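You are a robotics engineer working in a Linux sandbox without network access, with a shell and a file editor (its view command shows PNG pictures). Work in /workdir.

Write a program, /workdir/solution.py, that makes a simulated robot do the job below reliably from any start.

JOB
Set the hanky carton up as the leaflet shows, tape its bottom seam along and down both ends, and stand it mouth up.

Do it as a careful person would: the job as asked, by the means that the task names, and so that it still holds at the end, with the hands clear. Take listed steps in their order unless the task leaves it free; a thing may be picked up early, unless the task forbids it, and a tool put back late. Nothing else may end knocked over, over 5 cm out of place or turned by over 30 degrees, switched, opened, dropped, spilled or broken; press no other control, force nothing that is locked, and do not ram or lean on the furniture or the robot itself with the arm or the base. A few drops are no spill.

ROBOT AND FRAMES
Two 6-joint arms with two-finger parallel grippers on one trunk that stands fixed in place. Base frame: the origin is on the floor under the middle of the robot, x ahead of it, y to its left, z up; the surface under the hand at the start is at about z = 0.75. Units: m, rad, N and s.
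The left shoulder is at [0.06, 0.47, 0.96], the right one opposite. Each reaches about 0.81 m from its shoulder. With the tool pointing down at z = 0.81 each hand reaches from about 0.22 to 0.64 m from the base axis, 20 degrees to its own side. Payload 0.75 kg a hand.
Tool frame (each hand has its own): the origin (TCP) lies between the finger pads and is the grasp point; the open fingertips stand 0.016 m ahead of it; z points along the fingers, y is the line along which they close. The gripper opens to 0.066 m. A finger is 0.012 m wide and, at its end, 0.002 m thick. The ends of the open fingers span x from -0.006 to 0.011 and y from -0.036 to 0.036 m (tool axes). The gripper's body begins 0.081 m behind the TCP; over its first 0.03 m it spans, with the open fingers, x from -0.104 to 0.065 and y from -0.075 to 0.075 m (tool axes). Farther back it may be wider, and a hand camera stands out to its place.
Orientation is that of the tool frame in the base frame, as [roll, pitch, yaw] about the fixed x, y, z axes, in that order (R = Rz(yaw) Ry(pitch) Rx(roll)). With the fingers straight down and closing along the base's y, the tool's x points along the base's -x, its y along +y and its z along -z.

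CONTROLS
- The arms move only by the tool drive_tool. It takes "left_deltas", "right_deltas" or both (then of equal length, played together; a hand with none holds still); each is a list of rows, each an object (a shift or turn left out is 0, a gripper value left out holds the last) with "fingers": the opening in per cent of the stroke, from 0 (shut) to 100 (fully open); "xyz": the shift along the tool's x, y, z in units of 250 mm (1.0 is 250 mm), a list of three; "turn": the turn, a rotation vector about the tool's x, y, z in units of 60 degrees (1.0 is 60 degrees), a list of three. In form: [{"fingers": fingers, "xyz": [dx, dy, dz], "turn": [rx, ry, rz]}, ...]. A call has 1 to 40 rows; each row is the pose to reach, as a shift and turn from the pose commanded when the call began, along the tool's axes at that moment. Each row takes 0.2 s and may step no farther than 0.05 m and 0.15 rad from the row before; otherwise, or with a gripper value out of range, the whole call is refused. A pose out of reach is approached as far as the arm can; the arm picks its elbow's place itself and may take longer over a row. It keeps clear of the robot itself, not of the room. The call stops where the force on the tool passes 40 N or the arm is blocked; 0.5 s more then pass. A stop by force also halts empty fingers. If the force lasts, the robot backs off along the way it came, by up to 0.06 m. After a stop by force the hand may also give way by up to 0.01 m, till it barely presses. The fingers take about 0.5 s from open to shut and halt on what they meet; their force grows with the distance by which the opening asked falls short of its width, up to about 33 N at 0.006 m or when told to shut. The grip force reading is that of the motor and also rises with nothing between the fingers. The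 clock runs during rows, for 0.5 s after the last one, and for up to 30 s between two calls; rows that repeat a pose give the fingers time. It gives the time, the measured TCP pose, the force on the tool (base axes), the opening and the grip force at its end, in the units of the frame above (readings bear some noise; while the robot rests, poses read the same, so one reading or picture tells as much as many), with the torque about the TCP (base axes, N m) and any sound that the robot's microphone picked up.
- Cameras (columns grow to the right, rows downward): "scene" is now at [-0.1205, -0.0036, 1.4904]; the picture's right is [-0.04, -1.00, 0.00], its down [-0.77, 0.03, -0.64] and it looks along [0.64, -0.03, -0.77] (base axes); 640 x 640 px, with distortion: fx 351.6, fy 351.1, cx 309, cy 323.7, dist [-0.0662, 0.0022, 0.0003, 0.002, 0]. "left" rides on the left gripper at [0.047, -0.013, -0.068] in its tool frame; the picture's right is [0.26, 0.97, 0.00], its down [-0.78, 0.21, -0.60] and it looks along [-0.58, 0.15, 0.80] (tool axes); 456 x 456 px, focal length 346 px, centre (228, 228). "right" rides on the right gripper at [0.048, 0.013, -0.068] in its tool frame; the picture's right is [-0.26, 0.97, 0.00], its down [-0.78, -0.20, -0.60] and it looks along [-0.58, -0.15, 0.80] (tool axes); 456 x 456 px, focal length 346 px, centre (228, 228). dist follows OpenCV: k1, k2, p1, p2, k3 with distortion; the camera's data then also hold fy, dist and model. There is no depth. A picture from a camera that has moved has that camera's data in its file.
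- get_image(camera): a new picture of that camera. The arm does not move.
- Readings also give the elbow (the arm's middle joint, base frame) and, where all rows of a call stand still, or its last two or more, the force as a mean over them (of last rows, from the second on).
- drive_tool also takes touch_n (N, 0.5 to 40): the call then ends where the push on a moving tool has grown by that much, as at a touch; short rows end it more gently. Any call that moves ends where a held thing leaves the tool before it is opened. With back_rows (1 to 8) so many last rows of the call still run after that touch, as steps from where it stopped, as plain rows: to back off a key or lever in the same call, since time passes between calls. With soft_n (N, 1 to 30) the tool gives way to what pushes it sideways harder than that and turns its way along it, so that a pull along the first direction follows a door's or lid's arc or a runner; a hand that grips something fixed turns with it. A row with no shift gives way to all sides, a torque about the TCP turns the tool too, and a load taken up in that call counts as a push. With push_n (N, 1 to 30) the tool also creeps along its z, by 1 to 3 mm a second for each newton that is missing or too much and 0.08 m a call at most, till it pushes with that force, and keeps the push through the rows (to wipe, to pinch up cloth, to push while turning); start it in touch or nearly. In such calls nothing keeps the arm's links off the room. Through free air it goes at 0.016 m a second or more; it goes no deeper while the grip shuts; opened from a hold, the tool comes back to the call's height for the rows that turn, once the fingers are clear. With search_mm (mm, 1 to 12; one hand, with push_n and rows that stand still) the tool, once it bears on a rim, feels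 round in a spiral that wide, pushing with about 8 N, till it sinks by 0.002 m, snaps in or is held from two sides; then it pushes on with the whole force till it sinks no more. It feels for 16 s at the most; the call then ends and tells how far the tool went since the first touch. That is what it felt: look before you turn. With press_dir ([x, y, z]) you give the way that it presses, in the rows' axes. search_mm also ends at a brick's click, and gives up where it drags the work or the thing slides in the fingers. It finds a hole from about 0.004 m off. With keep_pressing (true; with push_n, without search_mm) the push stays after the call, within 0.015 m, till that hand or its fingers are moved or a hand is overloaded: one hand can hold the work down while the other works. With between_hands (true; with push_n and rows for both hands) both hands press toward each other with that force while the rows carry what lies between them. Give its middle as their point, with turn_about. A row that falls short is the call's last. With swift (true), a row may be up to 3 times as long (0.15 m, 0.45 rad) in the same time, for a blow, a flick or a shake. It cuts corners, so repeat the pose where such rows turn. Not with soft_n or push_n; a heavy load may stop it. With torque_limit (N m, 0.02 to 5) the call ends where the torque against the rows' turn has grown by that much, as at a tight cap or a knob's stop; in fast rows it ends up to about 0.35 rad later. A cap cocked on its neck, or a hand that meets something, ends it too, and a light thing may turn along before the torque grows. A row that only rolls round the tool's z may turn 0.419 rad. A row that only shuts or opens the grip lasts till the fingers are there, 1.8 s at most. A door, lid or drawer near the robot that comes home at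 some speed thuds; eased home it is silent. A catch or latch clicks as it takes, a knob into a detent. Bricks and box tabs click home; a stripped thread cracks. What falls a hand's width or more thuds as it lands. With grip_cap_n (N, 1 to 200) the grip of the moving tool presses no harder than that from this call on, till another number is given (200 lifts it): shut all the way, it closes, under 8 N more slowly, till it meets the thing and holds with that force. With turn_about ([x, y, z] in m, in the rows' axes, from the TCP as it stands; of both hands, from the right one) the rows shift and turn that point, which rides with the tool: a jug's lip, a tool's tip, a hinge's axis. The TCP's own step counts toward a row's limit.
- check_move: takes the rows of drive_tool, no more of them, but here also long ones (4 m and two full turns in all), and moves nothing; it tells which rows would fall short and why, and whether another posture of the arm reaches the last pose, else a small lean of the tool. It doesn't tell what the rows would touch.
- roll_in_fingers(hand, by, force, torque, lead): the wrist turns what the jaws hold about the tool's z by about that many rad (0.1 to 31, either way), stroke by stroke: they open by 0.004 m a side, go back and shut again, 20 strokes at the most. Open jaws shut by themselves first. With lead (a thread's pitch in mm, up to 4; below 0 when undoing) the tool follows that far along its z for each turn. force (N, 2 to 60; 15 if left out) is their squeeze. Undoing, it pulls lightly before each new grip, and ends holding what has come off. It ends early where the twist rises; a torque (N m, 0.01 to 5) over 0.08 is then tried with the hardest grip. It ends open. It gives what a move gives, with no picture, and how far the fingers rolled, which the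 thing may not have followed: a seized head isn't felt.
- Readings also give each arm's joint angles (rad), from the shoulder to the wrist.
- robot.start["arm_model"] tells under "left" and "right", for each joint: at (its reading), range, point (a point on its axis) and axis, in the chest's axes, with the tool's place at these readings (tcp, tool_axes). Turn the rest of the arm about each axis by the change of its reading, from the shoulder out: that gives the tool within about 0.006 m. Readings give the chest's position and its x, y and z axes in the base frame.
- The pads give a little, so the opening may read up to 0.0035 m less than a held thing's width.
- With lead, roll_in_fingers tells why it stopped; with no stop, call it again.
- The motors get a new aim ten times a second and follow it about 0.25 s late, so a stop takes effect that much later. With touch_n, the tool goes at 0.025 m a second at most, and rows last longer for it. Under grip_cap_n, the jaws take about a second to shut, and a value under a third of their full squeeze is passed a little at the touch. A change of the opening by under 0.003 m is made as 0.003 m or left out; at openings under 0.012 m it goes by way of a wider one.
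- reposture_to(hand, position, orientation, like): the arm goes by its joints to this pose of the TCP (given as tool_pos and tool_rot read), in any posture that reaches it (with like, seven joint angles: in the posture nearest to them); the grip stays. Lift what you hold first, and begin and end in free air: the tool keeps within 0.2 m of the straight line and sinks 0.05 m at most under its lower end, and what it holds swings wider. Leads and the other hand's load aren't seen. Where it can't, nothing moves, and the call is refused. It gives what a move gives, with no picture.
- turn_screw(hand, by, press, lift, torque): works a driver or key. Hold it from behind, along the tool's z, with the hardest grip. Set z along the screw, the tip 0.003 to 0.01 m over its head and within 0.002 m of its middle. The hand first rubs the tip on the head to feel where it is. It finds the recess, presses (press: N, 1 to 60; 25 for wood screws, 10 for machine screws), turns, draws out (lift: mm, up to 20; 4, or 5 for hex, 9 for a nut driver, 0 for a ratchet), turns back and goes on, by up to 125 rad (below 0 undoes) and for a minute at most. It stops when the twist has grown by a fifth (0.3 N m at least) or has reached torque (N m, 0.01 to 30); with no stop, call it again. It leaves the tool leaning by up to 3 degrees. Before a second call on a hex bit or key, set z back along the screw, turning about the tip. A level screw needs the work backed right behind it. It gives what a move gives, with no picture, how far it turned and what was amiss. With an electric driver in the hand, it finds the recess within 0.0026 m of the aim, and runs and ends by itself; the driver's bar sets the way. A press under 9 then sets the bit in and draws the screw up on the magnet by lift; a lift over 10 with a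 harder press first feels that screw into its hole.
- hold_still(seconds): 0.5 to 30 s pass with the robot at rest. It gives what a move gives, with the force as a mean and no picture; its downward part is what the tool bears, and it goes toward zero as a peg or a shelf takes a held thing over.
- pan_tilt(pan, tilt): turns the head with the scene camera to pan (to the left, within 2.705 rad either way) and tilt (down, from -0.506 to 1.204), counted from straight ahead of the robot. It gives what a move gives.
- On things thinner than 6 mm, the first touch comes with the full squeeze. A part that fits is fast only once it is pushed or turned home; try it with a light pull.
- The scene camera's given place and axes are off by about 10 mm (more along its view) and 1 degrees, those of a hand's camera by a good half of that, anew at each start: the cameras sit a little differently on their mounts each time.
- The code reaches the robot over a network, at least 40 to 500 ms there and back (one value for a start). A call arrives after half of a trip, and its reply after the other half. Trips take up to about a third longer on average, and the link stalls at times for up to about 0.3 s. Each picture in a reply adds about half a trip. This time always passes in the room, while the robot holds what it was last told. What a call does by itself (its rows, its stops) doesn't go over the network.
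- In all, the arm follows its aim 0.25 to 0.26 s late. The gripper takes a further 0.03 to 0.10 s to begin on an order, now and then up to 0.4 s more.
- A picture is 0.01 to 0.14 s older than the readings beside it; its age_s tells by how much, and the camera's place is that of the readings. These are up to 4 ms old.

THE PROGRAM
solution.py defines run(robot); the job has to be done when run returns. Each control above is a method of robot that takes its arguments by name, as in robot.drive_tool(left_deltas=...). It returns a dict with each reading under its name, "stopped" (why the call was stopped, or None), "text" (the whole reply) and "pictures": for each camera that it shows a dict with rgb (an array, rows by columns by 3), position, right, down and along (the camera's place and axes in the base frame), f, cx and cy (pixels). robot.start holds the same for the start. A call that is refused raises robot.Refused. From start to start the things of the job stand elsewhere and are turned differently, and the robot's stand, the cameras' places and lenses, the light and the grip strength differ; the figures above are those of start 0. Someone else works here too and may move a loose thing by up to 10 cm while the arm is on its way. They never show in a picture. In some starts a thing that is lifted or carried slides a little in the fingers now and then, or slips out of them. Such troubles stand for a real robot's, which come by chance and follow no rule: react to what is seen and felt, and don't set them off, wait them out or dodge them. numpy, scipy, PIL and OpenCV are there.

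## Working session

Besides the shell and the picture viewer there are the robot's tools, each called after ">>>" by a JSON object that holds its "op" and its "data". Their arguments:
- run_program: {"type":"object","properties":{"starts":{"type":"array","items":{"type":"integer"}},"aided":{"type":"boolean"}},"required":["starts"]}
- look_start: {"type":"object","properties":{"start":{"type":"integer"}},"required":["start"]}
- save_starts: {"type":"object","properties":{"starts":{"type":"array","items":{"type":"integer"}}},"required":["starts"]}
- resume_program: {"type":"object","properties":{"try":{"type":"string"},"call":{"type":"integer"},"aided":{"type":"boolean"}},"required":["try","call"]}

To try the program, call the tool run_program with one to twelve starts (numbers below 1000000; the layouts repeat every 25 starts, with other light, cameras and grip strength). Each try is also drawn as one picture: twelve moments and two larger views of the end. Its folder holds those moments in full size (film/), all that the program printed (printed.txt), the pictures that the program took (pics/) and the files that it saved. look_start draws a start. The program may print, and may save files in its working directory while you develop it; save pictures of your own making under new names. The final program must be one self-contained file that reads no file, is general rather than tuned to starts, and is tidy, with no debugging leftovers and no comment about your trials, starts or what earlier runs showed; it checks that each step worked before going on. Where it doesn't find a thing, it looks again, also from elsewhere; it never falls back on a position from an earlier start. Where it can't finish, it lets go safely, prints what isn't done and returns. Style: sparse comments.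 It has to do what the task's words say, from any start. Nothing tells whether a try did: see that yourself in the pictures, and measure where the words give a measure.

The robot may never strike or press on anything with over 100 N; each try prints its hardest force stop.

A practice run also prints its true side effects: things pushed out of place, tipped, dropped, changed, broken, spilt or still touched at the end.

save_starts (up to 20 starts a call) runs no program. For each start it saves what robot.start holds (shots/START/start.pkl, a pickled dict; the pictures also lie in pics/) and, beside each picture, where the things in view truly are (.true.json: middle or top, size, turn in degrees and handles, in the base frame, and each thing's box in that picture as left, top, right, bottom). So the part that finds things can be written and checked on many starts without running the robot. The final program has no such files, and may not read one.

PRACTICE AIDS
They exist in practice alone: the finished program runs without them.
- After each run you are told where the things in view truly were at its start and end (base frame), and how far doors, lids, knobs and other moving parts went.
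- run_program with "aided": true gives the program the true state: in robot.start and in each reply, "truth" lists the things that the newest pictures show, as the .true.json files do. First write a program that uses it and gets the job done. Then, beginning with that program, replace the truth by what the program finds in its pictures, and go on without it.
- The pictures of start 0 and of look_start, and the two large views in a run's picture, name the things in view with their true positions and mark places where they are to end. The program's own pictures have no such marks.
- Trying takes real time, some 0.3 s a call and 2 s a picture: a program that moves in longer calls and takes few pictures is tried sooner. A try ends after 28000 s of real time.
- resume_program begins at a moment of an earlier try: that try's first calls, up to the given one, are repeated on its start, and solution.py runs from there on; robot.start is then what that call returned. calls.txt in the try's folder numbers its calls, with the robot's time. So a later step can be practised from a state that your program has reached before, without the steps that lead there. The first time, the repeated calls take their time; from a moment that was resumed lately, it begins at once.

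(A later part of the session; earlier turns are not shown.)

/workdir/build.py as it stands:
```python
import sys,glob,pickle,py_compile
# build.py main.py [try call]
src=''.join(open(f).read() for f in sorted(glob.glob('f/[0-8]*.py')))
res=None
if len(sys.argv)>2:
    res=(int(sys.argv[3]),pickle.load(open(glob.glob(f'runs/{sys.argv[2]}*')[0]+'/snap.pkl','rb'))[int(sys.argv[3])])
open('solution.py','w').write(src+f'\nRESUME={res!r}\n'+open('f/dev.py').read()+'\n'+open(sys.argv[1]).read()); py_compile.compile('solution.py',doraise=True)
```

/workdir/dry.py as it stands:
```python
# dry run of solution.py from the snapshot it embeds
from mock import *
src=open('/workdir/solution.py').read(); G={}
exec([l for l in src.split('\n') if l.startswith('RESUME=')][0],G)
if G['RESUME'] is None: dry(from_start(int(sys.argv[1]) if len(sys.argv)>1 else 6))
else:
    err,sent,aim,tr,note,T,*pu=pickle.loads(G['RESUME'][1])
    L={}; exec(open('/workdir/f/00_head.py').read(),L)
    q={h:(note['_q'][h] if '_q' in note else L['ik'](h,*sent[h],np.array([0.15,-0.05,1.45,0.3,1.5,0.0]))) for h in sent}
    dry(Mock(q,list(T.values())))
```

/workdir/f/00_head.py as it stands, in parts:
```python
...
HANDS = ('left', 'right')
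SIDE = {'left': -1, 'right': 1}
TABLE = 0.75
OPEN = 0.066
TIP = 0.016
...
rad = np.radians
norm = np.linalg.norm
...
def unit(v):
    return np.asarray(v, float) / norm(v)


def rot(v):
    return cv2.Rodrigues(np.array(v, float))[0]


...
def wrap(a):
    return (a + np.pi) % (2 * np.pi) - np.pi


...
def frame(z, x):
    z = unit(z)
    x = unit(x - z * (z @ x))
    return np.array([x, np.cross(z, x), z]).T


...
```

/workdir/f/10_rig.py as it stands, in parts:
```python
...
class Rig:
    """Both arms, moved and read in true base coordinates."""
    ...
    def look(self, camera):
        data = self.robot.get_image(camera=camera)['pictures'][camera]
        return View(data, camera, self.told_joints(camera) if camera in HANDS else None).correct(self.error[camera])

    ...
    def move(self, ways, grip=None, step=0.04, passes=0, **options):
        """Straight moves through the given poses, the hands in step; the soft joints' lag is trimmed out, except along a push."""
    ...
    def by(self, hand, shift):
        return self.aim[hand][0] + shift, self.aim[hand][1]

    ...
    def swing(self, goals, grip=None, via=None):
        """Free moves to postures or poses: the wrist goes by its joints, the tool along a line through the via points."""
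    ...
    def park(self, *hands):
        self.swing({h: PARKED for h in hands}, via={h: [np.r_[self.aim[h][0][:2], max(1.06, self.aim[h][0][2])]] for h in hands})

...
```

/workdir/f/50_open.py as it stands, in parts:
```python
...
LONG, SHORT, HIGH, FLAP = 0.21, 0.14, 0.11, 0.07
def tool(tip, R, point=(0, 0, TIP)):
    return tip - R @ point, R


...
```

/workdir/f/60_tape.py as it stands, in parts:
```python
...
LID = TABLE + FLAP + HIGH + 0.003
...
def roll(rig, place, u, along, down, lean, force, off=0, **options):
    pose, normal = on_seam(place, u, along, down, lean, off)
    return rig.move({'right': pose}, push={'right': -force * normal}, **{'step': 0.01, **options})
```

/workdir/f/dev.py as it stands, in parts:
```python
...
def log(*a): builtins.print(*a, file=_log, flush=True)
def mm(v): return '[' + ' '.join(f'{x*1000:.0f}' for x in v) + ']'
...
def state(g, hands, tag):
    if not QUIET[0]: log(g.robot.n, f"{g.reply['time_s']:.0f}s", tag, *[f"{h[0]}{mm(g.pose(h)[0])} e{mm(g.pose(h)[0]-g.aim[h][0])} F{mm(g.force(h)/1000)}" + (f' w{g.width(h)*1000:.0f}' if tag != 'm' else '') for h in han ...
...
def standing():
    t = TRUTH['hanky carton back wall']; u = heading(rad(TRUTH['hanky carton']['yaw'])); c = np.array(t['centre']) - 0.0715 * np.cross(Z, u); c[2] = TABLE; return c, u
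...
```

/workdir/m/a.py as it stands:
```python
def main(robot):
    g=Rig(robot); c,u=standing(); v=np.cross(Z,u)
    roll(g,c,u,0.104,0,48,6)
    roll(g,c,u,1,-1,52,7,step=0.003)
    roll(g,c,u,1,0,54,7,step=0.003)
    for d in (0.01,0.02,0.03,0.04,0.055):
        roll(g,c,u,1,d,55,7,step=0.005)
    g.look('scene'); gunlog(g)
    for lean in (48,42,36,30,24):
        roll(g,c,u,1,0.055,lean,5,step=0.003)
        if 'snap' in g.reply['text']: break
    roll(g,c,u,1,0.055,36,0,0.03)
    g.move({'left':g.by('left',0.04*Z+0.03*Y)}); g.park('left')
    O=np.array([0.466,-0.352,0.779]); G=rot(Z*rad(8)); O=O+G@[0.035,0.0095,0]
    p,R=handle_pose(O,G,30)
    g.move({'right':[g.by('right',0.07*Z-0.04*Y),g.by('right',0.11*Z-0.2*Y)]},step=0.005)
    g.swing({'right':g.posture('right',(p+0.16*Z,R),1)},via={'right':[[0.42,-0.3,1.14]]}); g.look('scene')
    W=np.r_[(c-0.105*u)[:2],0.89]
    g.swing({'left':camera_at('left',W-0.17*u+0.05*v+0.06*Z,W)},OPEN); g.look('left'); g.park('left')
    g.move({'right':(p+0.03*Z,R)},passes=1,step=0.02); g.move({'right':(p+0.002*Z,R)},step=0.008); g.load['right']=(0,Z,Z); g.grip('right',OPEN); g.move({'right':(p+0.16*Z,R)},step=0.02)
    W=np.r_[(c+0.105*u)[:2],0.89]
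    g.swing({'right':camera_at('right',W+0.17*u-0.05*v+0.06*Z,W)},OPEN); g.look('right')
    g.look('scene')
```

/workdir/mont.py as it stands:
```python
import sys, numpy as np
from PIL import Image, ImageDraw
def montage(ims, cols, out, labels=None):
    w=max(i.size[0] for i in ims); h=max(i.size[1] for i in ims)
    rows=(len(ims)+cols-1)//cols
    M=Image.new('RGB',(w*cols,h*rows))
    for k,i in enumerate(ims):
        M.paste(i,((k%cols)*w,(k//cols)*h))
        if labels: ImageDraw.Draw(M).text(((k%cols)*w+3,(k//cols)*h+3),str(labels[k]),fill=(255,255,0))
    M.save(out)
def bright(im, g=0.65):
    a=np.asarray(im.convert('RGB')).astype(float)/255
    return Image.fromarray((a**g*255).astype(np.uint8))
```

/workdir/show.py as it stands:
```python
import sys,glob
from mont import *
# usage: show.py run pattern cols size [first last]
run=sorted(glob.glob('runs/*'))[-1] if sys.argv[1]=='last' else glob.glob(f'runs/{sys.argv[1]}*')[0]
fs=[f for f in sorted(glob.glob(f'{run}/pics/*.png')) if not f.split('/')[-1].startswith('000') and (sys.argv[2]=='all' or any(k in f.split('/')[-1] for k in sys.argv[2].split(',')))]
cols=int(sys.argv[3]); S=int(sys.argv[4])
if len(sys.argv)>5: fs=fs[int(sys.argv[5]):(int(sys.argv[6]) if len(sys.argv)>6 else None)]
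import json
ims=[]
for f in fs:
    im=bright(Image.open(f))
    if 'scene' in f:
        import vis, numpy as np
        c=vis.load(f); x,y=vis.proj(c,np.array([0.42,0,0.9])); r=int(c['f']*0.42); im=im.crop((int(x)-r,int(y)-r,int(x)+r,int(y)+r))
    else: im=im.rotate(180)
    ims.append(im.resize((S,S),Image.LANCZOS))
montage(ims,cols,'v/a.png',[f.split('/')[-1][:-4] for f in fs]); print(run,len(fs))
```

View /workdir/v/a.png

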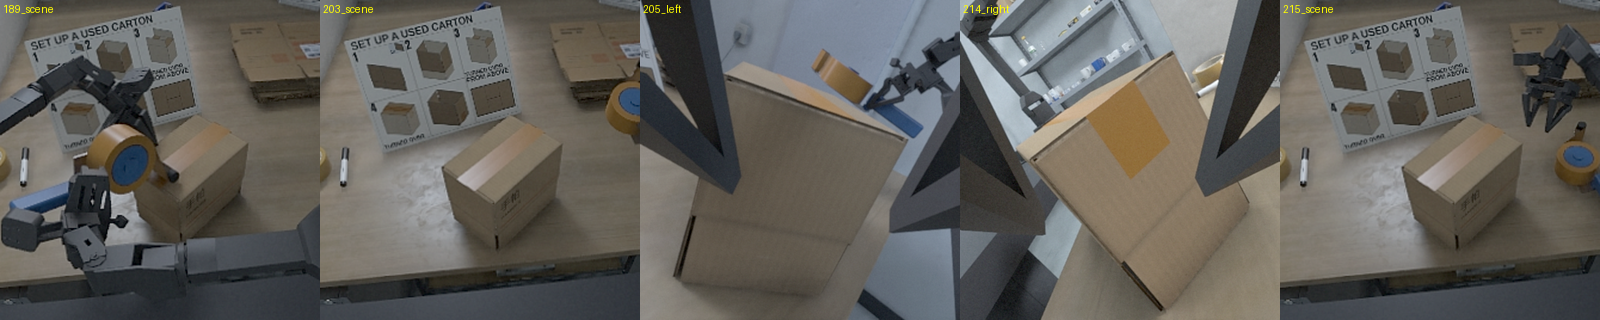

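```bash
cd /workdir && python3 - <<'EOF'
s=open('m/a.py').read()
a=s.index("    roll(g,c,u,0.104"); b=s.index("    g.look('scene'); gunlog")
s=s[:a]+"""    roll(g,c,u,1,-1,50,0.5,0.003,step=0.005)
    roll(g,c,u,1,0,52,0,0.008,step=0.005)
    roll(g,c,u,1,0.015,54,0,0.006,step=0.005)
    roll(g,c,u,1,0.015,54,6,step=0.002)
    for d in (0.025,0.035,0.045,0.055):
        roll(g,c,u,1,d,55,6,step=0.005)
    g.look('right')
"""+s[b:]
s=s[:s.index("    g.move({'right':(p+0.03*Z,R)}")]
open('m/a.py','w').write(s)
EOF
python3 build.py m/a.py 036 141 && python3 dry.py
```

```text
(no output)
```

>>> {"op": "resume_program", "data": {"try": "036_start6", "call": 141, "aided": true}}

```text
start 6: the program ran to its end; ended at 262 s after 22 calls; force stops 0; side effects: tape gun is still touched; picture: runs/040_start6/film.png
truly, at the start (base frame, m): hanky carton middle [0.466, 0.077, 0.751], turned -97.0 degrees; hanky carton left bottom flap middle [0.384, 0.123, 0.757], turned to 0.0 degrees (shut 90.0, open 0.0); hanky carton back bottom flap middle [0.359, -0.05, 0.76], turned to 0.0 degrees (shut 90.0, open 0.0); hanky carton front bottom flap middle [0.377, 0.089, 0.751], turned to 0.0 degrees (shut 90.0, open 0.0); hanky carton left wall middle [0.471, 0.112, 0.757], turned to 2.0 degrees (shut 90.0, open 0.0); hanky carton back wall middle [0.449, -0.062, 0.76], turned to 178.0 degrees (shut 90.0, open 0.0); hanky carton left top flap middle [0.557, 0.101, 0.757], turned to 0.0 degrees (shut 90.0, open 0.0); hanky carton back top flap middle [0.538, -0.073, 0.76], turned to 0.0 degrees (shut 90.0, open 0.0); blue tape gun middle [0.466, -0.352, 0.779], turned 8.0 degrees; marker pen middle [0.605, 0.375, 0.759], turned 7.0 degrees; new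 tape roll middle [0.605, 0.465, 0.774], turned -90.0 degrees
truly, at the end (base frame, m): hanky carton middle [0.371, -0.09, 0.875], turned -48.0 degrees; blue tape gun middle [0.468, -0.348, 0.944], turned 6.0 degrees; hanky carton right top flap middle [0.495, -0.12, 0.788], turned to 0.1 degrees (shut 90.0, open 0.0); hanky carton front bottom flap middle [0.397, -0.066, 0.93], turned to 90.3 degrees (shut 90.0, open 0.0); hanky carton front top flap middle [0.371, -0.089, 0.785], turned to 1.2 degrees (shut 90.0, open 0.0); hanky carton back bottom flap middle [0.449, -0.016, 0.93], turned to 90.3 degrees (shut 90.0, open 0.0); hanky carton back wall middle [0.476, 0.008, 0.875], turned to 89.3 degrees (shut 90.0, open 0.0); hanky carton left bottom flap middle [0.376, 0.012, 0.927], turned to 90.0 degrees (shut 90.0, open 0.0); hanky carton left wall middle [0.352, 0.038, 0.875], turned to 90.7 degrees (shut 90.0, open 0.0); marker pen middle [0.605, 0.375, 0.759], turned 7.0 degrees; hanky carton back top flap middle [0.476, 0.008, 0.785], turned to -1.2 degrees (shut 90.0, open 0.0); new tape roll middle [0.605, 0.465, 0.774], turned -90.0 degrees; flat cup carton first short base flap middle [0.814, -0.371, 0.786], turned to 0.1 degrees (shut 90.0, open 0.0); flat cup carton second long base flap middle [0.814, -0.406, 0.783], turned to 0.0 degrees (shut 90.0, open 0.0); flat tea carton first short base flap middle [0.818, -0.373, 0.774], turned to 0.1 degrees (shut 90.0, open 0.0); flat biscuit carton second long base flap middle [0.827, -0.399, 0.789], turned to 0.0 degrees (shut 90.0, open 0.0)
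truly, parts that move: hanky carton left bottom flap turns from 90 (shut) to 0 (open) degrees: 0 at the start, 0 to 90 on the way, 90 at the end; hanky carton back bottom flap turns from 90 (shut) to 0 (open) degrees: 0 at the start, 0 to 90.4 on the way, 90.3 at the end; hanky carton front bottom flap turns from 90 (shut) to 0 (open) degrees: 0 at the start, 0 to 90.3 on the way, 90.3 at the end; hanky carton left wall turns from 90 (shut) to 0 (open) degrees: 2 at the start, 2 to 90.7 on the way, 90.7 at the end; hanky carton back wall turns from 90 (shut) to 0 (open) degrees: 178 at the start, 89.3 to 178 on the way, 89.3 at the end; hanky carton left top flap turns from 90 (shut) to 0 (open) degrees: 0 at the start, 0 to 0 on the way, -0 at the end; hanky carton back top flap turns from 90 (shut) to 0 (open) degrees: 0 at the start, -4.8 to 0 on the way, -1.2 at the end; hanky carton front top flap turns from 90 (shut) to 0 (open) degrees: 6 at the start, 1.2 to 6 on the way, 1.2 at the end
```

```bash
cd /workdir && ./L | cut -c1-150; python3 show.py last all 4 400 1
```

```text
/workdir/runs/040_start6
142 219s m r[277 130 1093] e[-0 -1 5] F[-0 -8 -5] W=91 bB=90 fB=90 lB=90 rB=90 bT=-5 fT=6 [376 -101 875] -49/90
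143 220s m r[267 143 1077] e[-2 1 4] F[0 -7 -6] W=91 bB=90 fB=90 lB=90 rB=90 bT=-5 fT=6 [376 -101 875] -49/90
144 222s m r[267 145 1054] e[-0 0 1] F[1 -2 -3] W=91 bB=90 fB=90 lB=90 rB=90 bT=-5 fT=6 [376 -101 875] -49/90
  !! 145 drive_tool heard: rip
145 223s m r[274 139 1047] e[4 -1 -6] F[-3 14 -4] W=91 bB=90 fB=90 lB=90 rB=90 bT=-5 fT=6 [376 -101 875] -49/90
146 225s m r[275 138 1038] e[6 -4 -3] F[-4 -1 -4] W=91 bB=90 fB=90 lB=90 rB=90 bT=-5 fT=6 [376 -101 875] -49/90
147 226s m r[275 137 1035] e[6 -4 4] F[-3 6 -5] W=91 bB=90 fB=90 lB=90 rB=90 bT=-5 fT=6 [376 -101 875] -49/90
  !! 148 drive_tool heard: rip
148 227s m r[274 137 1022] e[5 -4 1] F[-2 4 -4] W=91 bB=90 fB=90 lB=90 rB=90 bT=-5 fT=6 [376 -101 875] -49/90
149 228s m r[274 135 1015] e[5 -6 4] F[-3 3 -1] W=91 bB=90 fB=90 lB=90 rB=90 bT=-5 fT=6 [376 -101 875] -49/90
   gun: centre off [-3 -2 4] handle off [-4 0 -1] 89 []
152 231s m r[284 124 1021] e[4 -4 -6] F[-1 10 -5] W=91 bB=90 fB=90 lB=90 rB=90 bT=-5 fT=6 [376 -101 875] -49/90
  !! 153 drive_tool heard: snap
153 233s m r[293 112 1036] e[3 -4 -1] F[-1 9 -5] W=91 bB=90 fB=90 lB=90 rB=90 bT=-5 fT=6 [376 -101 875] -49/90
154 234s m r[280 126 1053] e[-3 0 7] F[-1 -1 -6] W=91 bB=90 fB=90 lB=90 rB=90 bT=-5 fT=6 [376 -101 875] -49/90
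155 235s m l[459 51 981] e[-2 0 -6] F[5 -3 -1] W=91 bB=90 fB=90 lB=90 rB=90 [371 -90 875] -48/90
156 239s sw l[432 356 1129] e[-2 2 1] F[4 -1 1] w0 W=91 bB=90 fB=90 lB=90 rB=90 [371 -90 875] -48/90
158 250s m r[279 -74 1163] e[-3 0 6] F[2 4 -4] W=91 bB=90 fB=90 lB=90 rB=90 [371 -90 875] -48/90
159 255s sw r[427 -373 939] e[1 2 6] F[-0 0 -2] w22 W=91 bB=90 fB=90 lB=90 rB=90 [371 -90 875] -48/90
161 258s sw l[318 117 922] e[-1 -0 1] F[0 1 2] w66 W=91 bB=90 fB=90 lB=90 rB=90 [371 -90 875] -48/90
163 262s sw l[432 355 1127] e[-1 1 -2] F[-3 -0 -3] w66 W=91 bB=90 fB=90 lB=90 rB=90 [371 -90 875] -48/90
runs/040_start6 4
```

View /workdir/v/a.png

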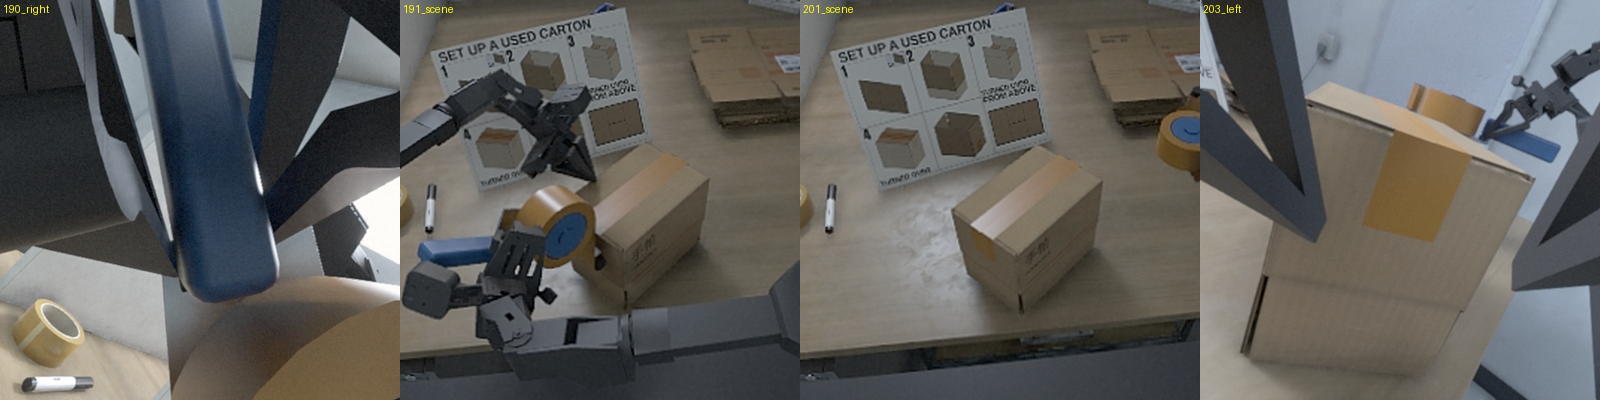

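```bash
cd /workdir && cat > f/70_flip.py <<'EOF'


# ---------------------------------------------------------------- turning it over

def turn_over(rig, old, new):
    """Takes the carton by its end walls: two left fingertips turn it, the right ones are its pivot."""
    grasp = FLAP + 0.04

    def hands(stand, height, spin, gap=0):
        place, u = stand
        middle, reach = place + height * Z, LONG / 2 + 0.003 + gap
        tilt = rad(28) * np.cos(spin)
        left = rot(u * spin) @ frame(u * np.cos(tilt) - Z * np.sin(tilt), -Z)
        right = frame(unit(0.7 * Y - 0.3 * u) * np.cos(rad(28)) - Z * np.sin(rad(28)), -Z)
        return {'left': tool(middle - reach * u, left), 'right': tool(middle + reach * u, right)}

    def carry_on(stand, height, spin, force=5, **options):
        return rig.move(hands(stand, height, spin), push={h: -SIDE[h] * force * stand[1] for h in HANDS}, **options)

    before = hands(old, grasp, 0, 0.04)
    rig.swing(before, {'left': OPEN, 'right': 0}, {h: [before[h][0] + 0.14 * Z] for h in HANDS})
    rig.move(hands(old, grasp, 0, 0.008), step=0.015, passes=1)
    carry_on(old, grasp, 0, step=0.002)
    carry_on(old, grasp + 0.02, 0, step=0.01)
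    turn = wrap(np.arctan2(new[1][1], new[1][0]) - np.arctan2(old[1][1], old[1][0]))
    for t in (0.25, 0.5, 0.75, 1):
        carry_on((old[0] + t * (new[0] - old[0]), rot(Z * turn * t) @ old[1]), grasp + 0.02 + 0.04 * t, 0, step=0.015)
    for spin in rad([30, 60, 90, 120, 150, 180]):
        carry_on(new, 0.17, SPIN * spin)
    low = LID - TABLE - grasp
    carry_on(new, low + 0.012, SPIN * np.pi, step=0.02)
    carry_on(new, low - 0.004, SPIN * np.pi, step=0.004)
    carry_on(new, low - 0.004, SPIN * np.pi, 0)
    rig.move(hands(new, low + 0.005, SPIN * np.pi, 0.05), step=0.015)
    rig.move(hands(new, 0.22, SPIN * np.pi, 0.07))
EOF
cat > m/a.py <<'EOF'
SPIN=1
def main(robot):
    g=Rig(robot); c,u=standing(); v=np.cross(Z,u)
    g.move({'right':g.by('right',-0.1*Y+0.03*Z-0.03*X)}); g.park('right')
    mv=g.move
    def m(*a,**k):
        r=mv(*a,**k); g.look('scene'); return r
    g.move=m
    turn_over(g,(c,u),(np.array([0.43,0.03,TABLE]),-Y))
    g.park(*HANDS); g.look('scene')
EOF
tail -1 runs/039*/calls.txt; python3 build.py m/a.py 039 173 && V=1 python3 dry.py
```

```text
173 281.9 s get_image
call 1 right p=[ 0.493 -0.323  0.953] q=[ 0.12  0.75  0.96  0.55  1.97 -1.63] margin=17 [] 
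call 2 right p=[ 0.432 -0.352  1.133] q=[ 0.15 -0.07  1.47  0.31  1.47  0.04] margin=47 [] 
call 3 left p=[0.329 0.1   0.859] q=[ 1.05  0.31  2.34  0.48 -0.58 -0.21] margin=146 [] 
call 3 right p=[ 0.528 -0.163  0.862] q=[ 0.26  0.85  1.28  1.18  1.27 -2.01] margin=64 [] 
call 4 left p=[0.353 0.073 0.863] q=[ 1.02  0.37  2.21  0.47 -0.51 -0.24] margin=281 [] 
call 4 right p=[ 0.507 -0.138  0.876] q=[ 0.32  0.78  1.37  1.22  1.21 -2.03] margin=92 [] 
call 5 left p=[0.353 0.076 0.86 ] q=[ 1.02  0.37  2.22  0.47 -0.52 -0.24] margin=283 [] 
call 5 right p=[ 0.505 -0.139  0.858] q=[ 0.32  0.81  1.36  1.21  1.21 -2.02] margin=100 [] 
call 6 left p=[0.365 0.065 0.869] q=[ 1.01  0.39  2.16  0.47 -0.5  -0.25] margin=270 [] 
call 6 right p=[ 0.471 -0.106  0.872] q=[ 0.39  0.78  1.4   1.24  1.23 -2.03] margin=102 [] 
call 7 left p=[0.364 0.062 0.898] q=[ 1.01  0.31  2.16  0.52 -0.44 -0.3 ] margin=268 [] 
call 7 right p=[ 0.468 -0.105  0.892] q=[ 0.4   0.72  1.42  1.23  1.22 -1.99] margin=111 [] 
call 8 left p=[0.383 0.096 0.904] q=[ 0.82  0.26  2.22 -0.26 -0.43  0.22] margin=278 [] 
call 8 right p=[ 0.458 -0.101  0.907] q=[ 0.42  0.63  1.54  1.3   1.14 -2.02] margin=121 [] 
call 9 left p=[0.409 0.118 0.92 ] q=[ 0.62  0.25  2.18 -0.93 -0.55  0.64] margin=273 [] 
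call 9 right p=[ 0.449 -0.094  0.919] q=[ 0.45  0.56  1.63  1.35  1.05 -2.01] margin=137 [] 
call 10 left p=[0.43  0.138 0.922] q=[ 0.46  0.32  2.06 -1.37 -0.74  0.88] margin=245 [] 
call 10 right p=[ 0.441 -0.086  0.93 ] q=[ 0.48  0.5   1.7   1.41  0.96 -2.  ] margin=151 [] 
call 11 left p=[0.452 0.153 0.937] q=[ 0.35  0.39  1.89 -1.65 -0.96  1.  ] margin=203 [] 
call 11 right p=[ 0.431 -0.076  0.942] q=[ 0.53  0.43  1.77  1.47  0.87 -2.  ] margin=166 [] 
call 12 left p=[0.448 0.161 0.938] q=[ 0.38  0.32  2.09 -1.25 -0.85  0.17] margin=216 [] 
call 12 right p=[ 0.432 -0.076  0.92 ] q=[ 0.53  0.48  1.75  1.44  0.86 -1.99] margin=173 [] 
call 13 left p=[0.453 0.164 0.915] q=[ 0.35  0.49  2.11 -1.03 -1.13 -0.57] margin=254 [] 
call 13 right p=[ 0.432 -0.076  0.935] q=[ 0.53  0.45  1.75  1.44  0.86 -1.98] margin=174 [] 
call 14 left p=[0.46  0.16  0.922] q=[ 0.29  0.63  1.93 -1.21 -1.36 -1.03] margin=213 [] 
call 14 right p=[ 0.431 -0.076  0.919] q=[ 0.53  0.48  1.75  1.44  0.86 -1.98] margin=174 [] 
call 15 left p=[0.463 0.154 0.931] q=[ 0.27  0.65  1.74 -1.49 -1.38 -1.34] margin=171 [] 
call 15 right p=[ 0.432 -0.076  0.935] q=[ 0.53  0.45  1.75  1.44  0.86 -1.98] margin=174 [] 
call 16 left p=[0.461 0.15  0.949] q=[ 0.3   0.51  1.72 -1.69 -1.22 -1.66] margin=166 [] 
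call 16 right p=[ 0.431 -0.076  0.918] q=[ 0.53  0.48  1.75  1.44  0.86 -1.98] margin=174 [] 
call 17 left p=[0.453 0.153 0.94 ] q=[ 0.35  0.38  1.89 -1.64 -0.95 -2.14] margin=175 [] 
call 17 right p=[ 0.432 -0.076  0.935] q=[ 0.53  0.45  1.75  1.44  0.86 -1.98] margin=174 [] 
call 18 left p=[0.45  0.154 0.847] q=[ 0.35  0.59  1.91 -1.5  -0.94 -2.42] margin=206 [] 
call 18 right p=[ 0.428 -0.077  0.849] q=[ 0.53  0.64  1.79  1.64  0.88 -2.28] margin=179 [] 
call 19 left p=[0.457 0.154 0.834] q=[ 0.35  0.63  1.89 -1.47 -0.93 -2.46] margin=204 [] 
call 19 right p=[ 0.433 -0.076  0.833] q=[ 0.53  0.68  1.76  1.66  0.87 -2.31] margin=176 [] 
call 20 left p=[0.462 0.164 0.828] q=[ 0.33  0.64  1.89 -1.48 -0.92 -2.44] margin=205 [] 
call 20 right p=[ 0.433 -0.091  0.81 ] q=[ 0.51  0.7   1.78  1.62  0.83 -2.29] margin=180 [] 
call 21 left p=[0.454 0.216 0.849] q=[ 0.2   0.55  1.99 -1.58 -1.01 -2.49] margin=215 [] 
call 21 right p=[ 0.431 -0.143  0.84 ] q=[ 0.39  0.59  1.91  1.57  0.94 -2.37] margin=192 [] 
call 22 left p=[0.452 0.233 1.   ] q=[ 0.15  0.21  1.93 -1.81 -1.14 -2.06] margin=213 [] 
call 22 right p=[ 0.433 -0.162  0.988] q=[ 0.34  0.26  1.86  1.31  1.03 -1.93] margin=198 [] 
call 23 left p=[0.428 0.354 1.134] q=[ 0.1  -0.05  1.45  0.41  1.54 -0.02] margin=115 [] 
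call 23 right p=[ 0.433 -0.353  1.138] q=[ 0.15 -0.07  1.45  0.31  1.48  0.04] margin=115 [] 
```

>>> {"op": "resume_program", "data": {"try": "039_start6", "call": 173, "aided": true}}

```text
start 6: the program ran to its end; ended at 333 s after 42 calls; force stops 0; side effects: none; picture: runs/041_start6/film.png
truly, at the start (base frame, m): hanky carton middle [0.466, 0.077, 0.751], turned -97.0 degrees; hanky carton left bottom flap middle [0.384, 0.123, 0.757], turned to 0.0 degrees (shut 90.0, open 0.0); hanky carton back bottom flap middle [0.359, -0.05, 0.76], turned to 0.0 degrees (shut 90.0, open 0.0); hanky carton front bottom flap middle [0.377, 0.089, 0.751], turned to 0.0 degrees (shut 90.0, open 0.0); hanky carton left wall middle [0.471, 0.112, 0.757], turned to 2.0 degrees (shut 90.0, open 0.0); hanky carton back wall middle [0.449, -0.062, 0.76], turned to 178.0 degrees (shut 90.0, open 0.0); hanky carton left top flap middle [0.557, 0.101, 0.757], turned to 0.0 degrees (shut 90.0, open 0.0); hanky carton back top flap middle [0.538, -0.073, 0.76], turned to 0.0 degrees (shut 90.0, open 0.0); blue tape gun middle [0.466, -0.352, 0.779], turned 8.0 degrees; marker pen middle [0.605, 0.375, 0.759], turned 7.0 degrees; new tape roll middle [0.605, 0.465, 0.774], turned -90.0 degrees
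truly, at the end (base frame, m): hanky carton middle [0.264, -0.002, 0.875], turned -70.0 degrees; hanky carton left bottom flap middle [0.306, 0.09, 0.927], turned to 90.0 degrees (shut 90.0, open 0.0); blue tape gun middle [0.474, -0.348, 0.779], turned 10.0 degrees; hanky carton left wall middle [0.294, 0.123, 0.875], turned to 90.7 degrees (shut 90.0, open 0.0); hanky carton right bottom flap middle [0.355, -0.044, 0.927], turned to 90.0 degrees (shut 90.0, open 0.0); hanky carton back bottom flap middle [0.364, 0.037, 0.93], turned to 90.2 degrees (shut 90.0, open 0.0); hanky carton back wall middle [0.397, 0.049, 0.875], turned to 89.3 degrees (shut 90.0, open 0.0); new tape roll middle [0.605, 0.465, 0.774], turned -90.0 degrees; marker pen middle [0.605, 0.375, 0.759], turned 7.0 degrees; hanky carton front bottom flap middle [0.297, 0.01, 0.93], turned to 90.3 degrees (shut 90.0, open 0.0); hanky carton left top flap middle [0.294, 0.123, 0.788], turned to -0.0 degrees (shut 90.0, open 0.0)
truly, parts that move: hanky carton left bottom flap turns from 90 (shut) to 0 (open) degrees: 0 at the start, 0 to 90 on the way, 90 at the end; hanky carton back bottom flap turns from 90 (shut) to 0 (open) degrees: 0 at the start, 0 to 90.4 on the way, 90.2 at the end; hanky carton front bottom flap turns from 90 (shut) to 0 (open) degrees: 0 at the start, 0 to 90.3 on the way, 90.3 at the end; hanky carton left wall turns from 90 (shut) to 0 (open) degrees: 2 at the start, 2 to 90.7 on the way, 90.7 at the end; hanky carton back wall turns from 90 (shut) to 0 (open) degrees: 178 at the start, 89.3 to 178 on the way, 89.3 at the end; hanky carton left top flap turns from 90 (shut) to 0 (open) degrees: 0 at the start, 0 to 0 on the way, -0 at the end; hanky carton back top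 flap turns from 90 (shut) to 0 (open) degrees: 0 at the start, -9.5 to 0.1 on the way, 0.1 at the end; flat cup carton first short base flap turns from 90 (shut) to 0 (open) degrees: 0.1 at the start, 0.1 to 0.1 on the way, 0.1 at the end
```

```bash
cd /workdir && ./L | sed 's/W=.*rB=9.//' | cut -c1-190; python3 show.py last all 7 228 1
```

```text
/workdir/runs/041_start6
174 284s m r[494 -328 946] e[3 -2 -2] F[7 0 0]  [372 -91 875] -48/90
175 288s sw r[433 -355 1131] e[-1 -1 2] F[4 1 2] w66  [372 -91 875] -48/90
176 292s sw l[318 80 870] e[3 0 2] F[0 -1 1] w66 r[526 -163 867] e[0 2 -0] F[1 0 1] w0  [372 -91 875] -48/90
178 294s m l[338 57 868] e[2 1 1] F[-2 3 2] r[504 -140 868] e[-0 1 0] F[4 2 -2]  [372 -91 875] -48/90
180 296s m l[339 48 868] e[-3 -2 0] F[-10 13 1] r[496 -140 864] e[-3 -5 -3] F[12 -7 -2]  [368 -89 876] -49/90
182 297s m l[341 48 887] e[-2 -2 -1] F[-7 7 -3] r[499 -139 887] e[0 -4 -0] F[10 -7 -2]  [370 -87 887] -48/90
184 299s m l[366 80 901] e[4 -1 3] F[-2 4 -2] r[488 -134 899] e[4 -5 2] F[9 -6 -2]  [355 -70 875] -58/90
186 300s m l[382 106 909] e[-1 -2 2] F[-4 6 -3] r[470 -121 914] e[3 -0 7] F[7 -4 -2]  [331 -58 875] -60/90
188 302s m l[404 130 918] e[-2 -2 0] F[-6 6 1] r[454 -109 927] e[5 -1 9] F[7 -4 -2]  [301 -36 876] -68/90
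190 304s m l[424 143 930] e[-6 -9 3] F[-4 1 1] r[421 -77 940] e[-9 15 13] F[3 3 -2]  [263 -5 875] -70/90
192 306s m l[426 144 927] e[-1 -8 1] F[4 -1 -2] r[428 -77 934] e[-2 15 6] F[-2 -2 2]  [264 -4 875] -70/90
194 307s m l[423 144 921] e[-3 -9 -1] F[-1 1 2] r[430 -77 928] e[-0 15 0] F[-3 -2 1]  [264 -4 875] -70/90
196 309s m l[429 144 920] e[-1 -10 -0] F[-3 1 2] r[431 -77 927] e[1 15 -1] F[-1 -1 0]  [264 -4 875] -70/90
198 311s m l[433 143 921] e[-1 -10 -0] F[-3 0 2] r[431 -77 927] e[1 15 -1] F[1 -0 0]  [264 -4 875] -70/90
200 313s m l[435 142 929] e[2 -11 4] F[4 -0 -3] r[431 -77 927] e[1 15 -1] F[2 2 -1]  [264 -4 875] -70/90
202 315s m l[429 142 929] e[-1 -10 1] F[5 -1 -2] r[429 -78 925] e[-1 14 -2] F[4 2 -2]  [264 -4 875] -70/90
204 317s m l[425 141 845] e[-5 -11 2] F[-3 0 2] r[427 -76 856] e[-3 16 14] F[-1 -1 1]  [264 -2 875] -70/90
206 319s m l[429 140 831] e[-1 -12 4] F[-3 1 1] r[431 -76 837] e[1 16 10] F[-3 -1 2]  [264 -2 875] -70/90
208 320s m l[436 149 825] e[6 -3 -1] F[-2 1 1] r[433 -88 817] e[3 4 -10] F[-0 -1 1]  [264 -2 875] -70/90
210 322s m l[431 201 837] e[1 -1 1] F[3 -1 -3] r[430 -142 835] e[-0 0 -1] F[3 2 -3]  [264 -2 875] -70/90
212 324s m l[431 221 980] e[1 -1 2] F[0 0 -3] r[429 -161 981] e[-1 1 3] F[0 -0 -2]  [264 -2 875] -70/90
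214 332s sw l[432 356 1128] e[-1 2 0] F[-4 -0 -3] w66 r[431 -354 1133] e[-3 -0 5] F[2 -0 -2] w0  [264 -2 875] -70/90
runs/041_start6 19
```

View /workdir/v/a.png

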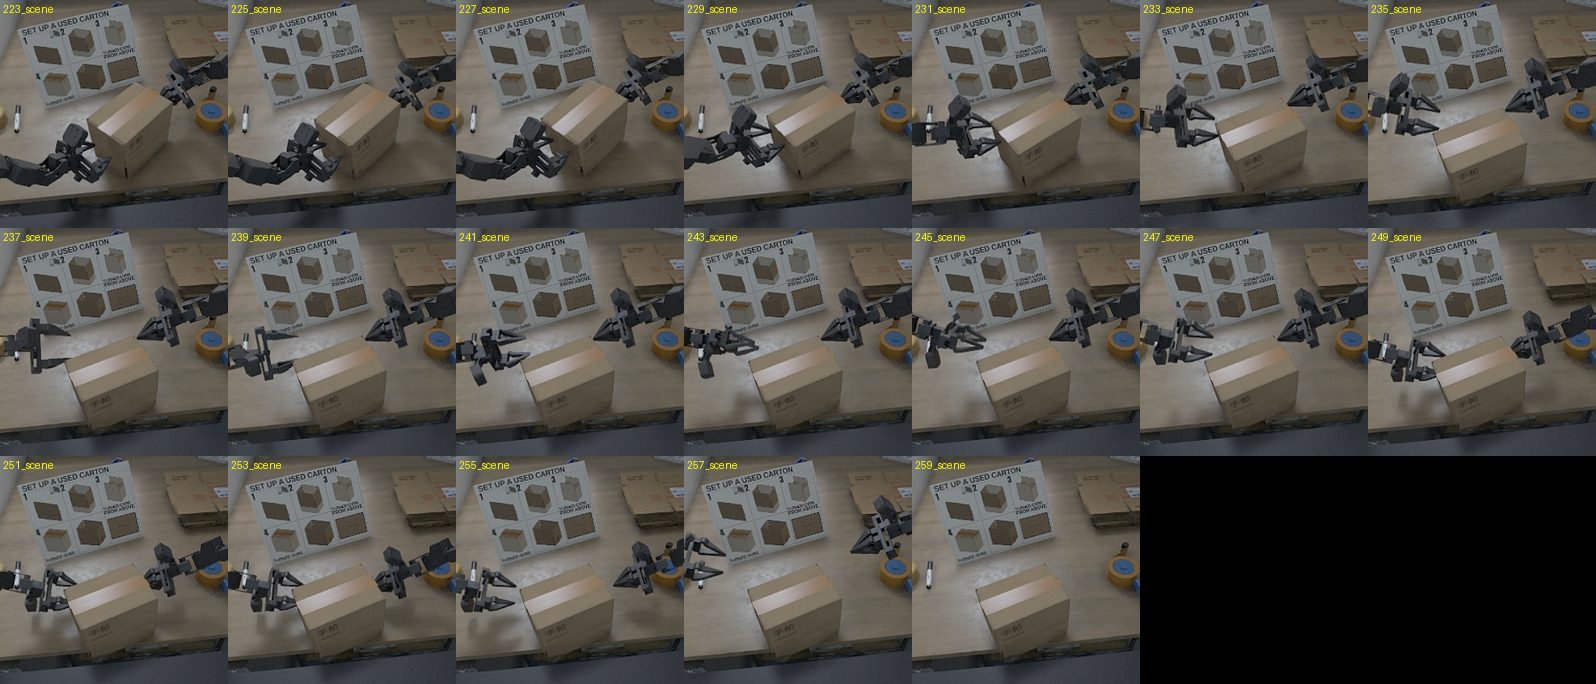

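```bash
cd /workdir && sed -i 's/force=5, /force=11, /' f/70_flip.py && cat > m/a.py <<'EOF'
SPIN=1
def main(robot):
    g=Rig(robot); c,u=standing(); v=np.cross(Z,u)
    mv=g.move
    def m(*a,**k):
        QUIET[0]=True; r=mv(*a,**k); g.look('scene'); QUIET[0]=False; state(g,HANDS,'m')
        t=TRUTH['hanky carton']; C=(np.array(t['centre'])+TRUTH['hanky carton back wall']['centre'])/2
        tips=[p+R[:,2]*TIP for p,R in map(g.pose,HANDS)]; uu=unit(tips[1]-tips[0])
        log('    span %.0f'%(norm(tips[1]-tips[0])*1000),'box-mid',mm(np.array([uu,np.cross(Z,uu),Z])@(C-np.mean(tips,0))),'yaw',np.degrees(np.arctan2(uu[1],uu[0])).round())
        return r
    g.move=m
    turn_over(g,(c,u),(np.array([0.43,0.03,TABLE]),-Y))
    g.park(*HANDS); g.look('scene')
EOF
python3 build.py m/a.py 041 175 && python3 dry.py
```

```text
(no output)
```

>>> {"op": "resume_program", "data": {"try": "041_start6", "call": 175, "aided": true}}

```text
start 6: the program ran to its end; ended at 331 s after 39 calls; force stops 4, the hardest at 46 N; side effects: none; picture: runs/042_start6/film.png
truly, at the start (base frame, m): hanky carton middle [0.466, 0.077, 0.751], turned -97.0 degrees; hanky carton left bottom flap middle [0.384, 0.123, 0.757], turned to 0.0 degrees (shut 90.0, open 0.0); hanky carton back bottom flap middle [0.359, -0.05, 0.76], turned to 0.0 degrees (shut 90.0, open 0.0); hanky carton front bottom flap middle [0.377, 0.089, 0.751], turned to 0.0 degrees (shut 90.0, open 0.0); hanky carton left wall middle [0.471, 0.112, 0.757], turned to 2.0 degrees (shut 90.0, open 0.0); hanky carton back wall middle [0.449, -0.062, 0.76], turned to 178.0 degrees (shut 90.0, open 0.0); hanky carton left top flap middle [0.557, 0.101, 0.757], turned to 0.0 degrees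 (shut 90.0, open 0.0); hanky carton back top flap middle [0.538, -0.073, 0.76], turned to 0.0 degrees (shut 90.0, open 0.0); blue tape gun middle [0.466, -0.352, 0.779], turned 8.0 degrees; marker pen middle [0.605, 0.375, 0.759], turned 7.0 degrees; new tape roll middle [0.605, 0.465, 0.774], turned -90.0 degrees
truly, at the end (base frame, m): hanky carton middle [0.309, 0.13, 0.875], turned -95.0 degrees; hanky carton left bottom flap middle [0.387, 0.195, 0.927], turned to 89.9 degrees (shut 90.0, open 0.0); hanky carton back bottom flap middle [0.417, 0.122, 0.93], turned to 90.0 degrees (shut 90.0, open 0.0); hanky carton front bottom flap middle [0.345, 0.127, 0.93], turned to 90.3 degrees (shut 90.0, open 0.0); hanky carton back wall middle [0.452, 0.119, 0.875], turned to 89.2 degrees (shut 90.0, open 0.0); hanky carton right bottom flap middle [0.374, 0.054, 0.927], turned to 89.9 degrees (shut 90.0, open 0.0); hanky carton right wall middle [0.371, 0.018, 0.875], turned to 90.8 degrees (shut 90.0, open 0.0); hanky carton back top flap middle [0.449, 0.12, 0.785], turned to 4.1 degrees (shut 90.0, open 0.0); hanky carton front top flap middle [0.31, 0.13, 0.785], turned to 1.4 degrees (shut 90.0, open 0.0); blue tape gun middle [0.474, -0.348, 0.779], turned 10.0 degrees; hanky carton right top flap middle [0.371, 0.019, 0.788], turned to 0.1 degrees (shut 90.0, open 0.0); marker pen middle [0.605, 0.375, 0.759], turned 7.0 degrees; new tape roll middle [0.605, 0.465, 0.774], turned -90.0 degrees
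truly, parts that move: hanky carton left bottom flap turns from 90 (shut) to 0 (open) degrees: 0 at the start, 0 to 112 on the way, 89.9 at the end; hanky carton back bottom flap turns from 90 (shut) to 0 (open) degrees: 0 at the start, 0 to 90.3 on the way, 90 at the end; hanky carton front bottom flap turns from 90 (shut) to 0 (open) degrees: 0 at the start, 0 to 90.3 on the way, 90.3 at the end; hanky carton left wall turns from 90 (shut) to 0 (open) degrees: 2 at the start, 2 to 90.7 on the way, 90.7 at the end; hanky carton back wall turns from 90 (shut) to 0 (open) degrees: 178 at the start, 89.2 to 178 on the way, 89.2 at the end; hanky carton left top flap turns from 90 (shut) to 0 (open) degrees: 0 at the start, 0 to 0 on the way, -0 at the end; hanky carton back top flap turns from 90 (shut) to 0 (open) degrees: 0 at the start, -1.1 to 16.7 on the way, 4.1 at the end; hanky carton right wall turns from 90 (shut) to 0 (open) degrees: 90.7 at the start, 90.7 to 90.8 on the way, 90.8 at the end
```

```bash
cd /workdir && ./L | sed 's/W=.*rB=9.//' | cut -c1-190; python3 show.py last all 7 228 1
```

```text
/workdir/runs/042_start6
176 292s sw l[318 80 870] e[3 -0 3] F[1 -1 1] w66 r[525 -162 867] e[-0 2 -1] F[1 2 1] w0  [372 -91 875] -48/90
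179 294s m l[338 56 867] e[1 0 -0] F[-2 3 2] r[503 -139 867] e[-1 1 -0] F[5 2 -2]  [372 -90 875] -48/90
    span 230 box-mid [2 -1 15] yaw -48.0
  !! 180 drive_tool stopped in row 5 (right hand): the arm was blocked (hand on something outside); the commanded pose is now the measured one
181 296s m l[337 45 870] e[0 0 0] F[-0 -0 0] r[493 -145 865] e[0 0 0] F[-2 -2 0]  [366 -91 875] -49/90
    span 219 box-mid [-3 4 14] yaw -49.0
  !! 182 drive_tool stopped in row 3 (right hand): the arm was blocked (hand on something outside); the commanded pose is now the measured one
183 298s m l[339 47 890] e[0 0 0] F[-0 -1 2] r[493 -146 881] e[0 0 0] F[-1 -1 1]  [366 -92 875] -49/90
    span 219 box-mid [-3 2 -3] yaw -50.0
  !! 184 drive_tool stopped in row 3 (right hand): the arm was blocked (hand on something outside); the commanded pose is now the measured one
185 300s m l[366 76 904] e[0 0 0] F[-0 2 1] r[485 -141 900] e[0 0 0] F[-2 -1 0]  [362 -71 875] -58/90
    span 220 box-mid [-2 -5 -20] yaw -60.0
187 301s m l[388 109 910] e[4 1 3] F[-6 14 -3] r[471 -124 921] e[4 -3 14] F[11 -13 -1]  [332 -46 880] -68/90
    span 219 box-mid [-2 -35 -29] yaw -69.0
189 303s m l[396 123 916] e[-11 -9 -1] F[-8 11 -0] r[458 -107 939] e[9 1 22] F[9 -8 -1]  [322 -40 882] -63/89
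    span 212 box-mid [-2 -45 -37] yaw -73.0
191 304s m l[424 145 925] e[-6 -7 -3] F[-8 11 -1] r[447 -93 955] e[17 -1 27] F[7 -9 -0]  [326 -5 885] -74/82
    span 213 box-mid [-1 -43 -38] yaw -83.0
193 306s m l[434 154 927] e[8 1 1] F[2 12 -3] r[434 -93 934] e[4 -1 6] F[1 -13 3]  [319 16 883] -83/90
    span 218 box-mid [4 -46 -41] yaw -91.0
195 308s m l[427 154 928] e[1 1 6] F[-6 16 10] r[434 -94 931] e[4 -2 3] F[2 -14 2]  bT=6 [327 16 883] -83/90
    span 218 box-mid [4 -34 -42] yaw -89.0
197 311s m l[435 156 926] e[5 2 6] F[-6 17 11] r[431 -94 928] e[1 -1 0] F[1 -14 2]  bT=17 [331 31 884] -90/92
    span 220 box-mid [1 -31 -43] yaw -91.0
199 312s m l[441 161 918] e[8 7 -4] F[-2 14 4] r[421 -85 927] e[-9 7 -0] F[-3 -13 2]  bT=12 [330 58 901] -101/96
    span 217 box-mid [-5 -30 -25] yaw -95.0
201 314s m l[440 165 924] e[7 12 -1] F[2 13 -0] r[427 -82 931] e[-3 10 4] F[-2 -13 2]  bT=4 fT=3 [334 56 887] -100/88
    span 218 box-mid [-4 -27 -32] yaw -93.0
203 316s m l[434 160 941] e[4 8 13] F[4 14 8] r[430 -83 927] e[0 9 -0] F[-2 -13 2]  bT=4 [347 44 875] -91/90
    span 215 box-mid [-2 -14 -52] yaw -91.0
  !! 204 drive_tool stopped in row 3 (left hand): the force on the tool passed its limit at 44 N (the readings are from after the stop); the commanded pose is now the measured one
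205 318s m l[446 158 939] e[0 0 0] F[3 -1 4] r[438 -87 909] e[0 0 0] F[2 0 -2]  bT=6 [359 38 875] -89/90
    span 218 box-mid [2 -12 -42] yaw -92.0
  !! 206 drive_tool stopped in row 16 (left hand): the force on the tool passed its limit at 40 N (the readings are from after the stop); the commanded pose is now the measured one
207 322s m l[459 161 936] e[0 0 0] F[-0 0 4] r[443 -87 894] e[0 0 0] F[1 -0 -0]  bT=6 [359 38 875] -89/90
    span 223 box-mid [5 -21 -34] yaw -94.0
  !! 208 drive_tool stopped in row 3 (left hand): the force on the tool passed its limit at 46 N (the readings are from after the stop); the commanded pose is now the measured one
209 323s m l[471 161 935] e[0 0 0] F[4 0 2] r[436 -89 859] e[0 0 0] F[0 0 -2]  bT=9 [363 38 875] -90/90
    span 238 box-mid [5 -19 -16] yaw -99.0
  !! 210 drive_tool stopped in row 7 (left hand): the force on the tool passed its limit at 44 N (the readings are from after the stop); the commanded pose is now the measured one
211 325s m l[468 188 931] e[0 0 0] F[-0 0 1] r[433 -120 853] e[0 0 0] F[-1 -0 0]  bT=7 fT=2 [361 60 890] -90/90
    span 292 box-mid [-25 -22 4] yaw -98.0
213 327s m l[428 220 979] e[-2 -2 2] F[3 0 -2] r[430 -161 981] e[0 1 4] F[-1 -1 -2]  bT=4 [309 130 875] -95/90
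    span 353 box-mid [-96 -48 -98] yaw -90.0
  !! 214 ["left hand out of reach, approached as far as the arm can: row 15 (row 15: the arm can't take that pose from this posture; short by 0.002 m and 0.052 rad)"]
ENDED SystemError('reach')
runs/042_start6 17
```

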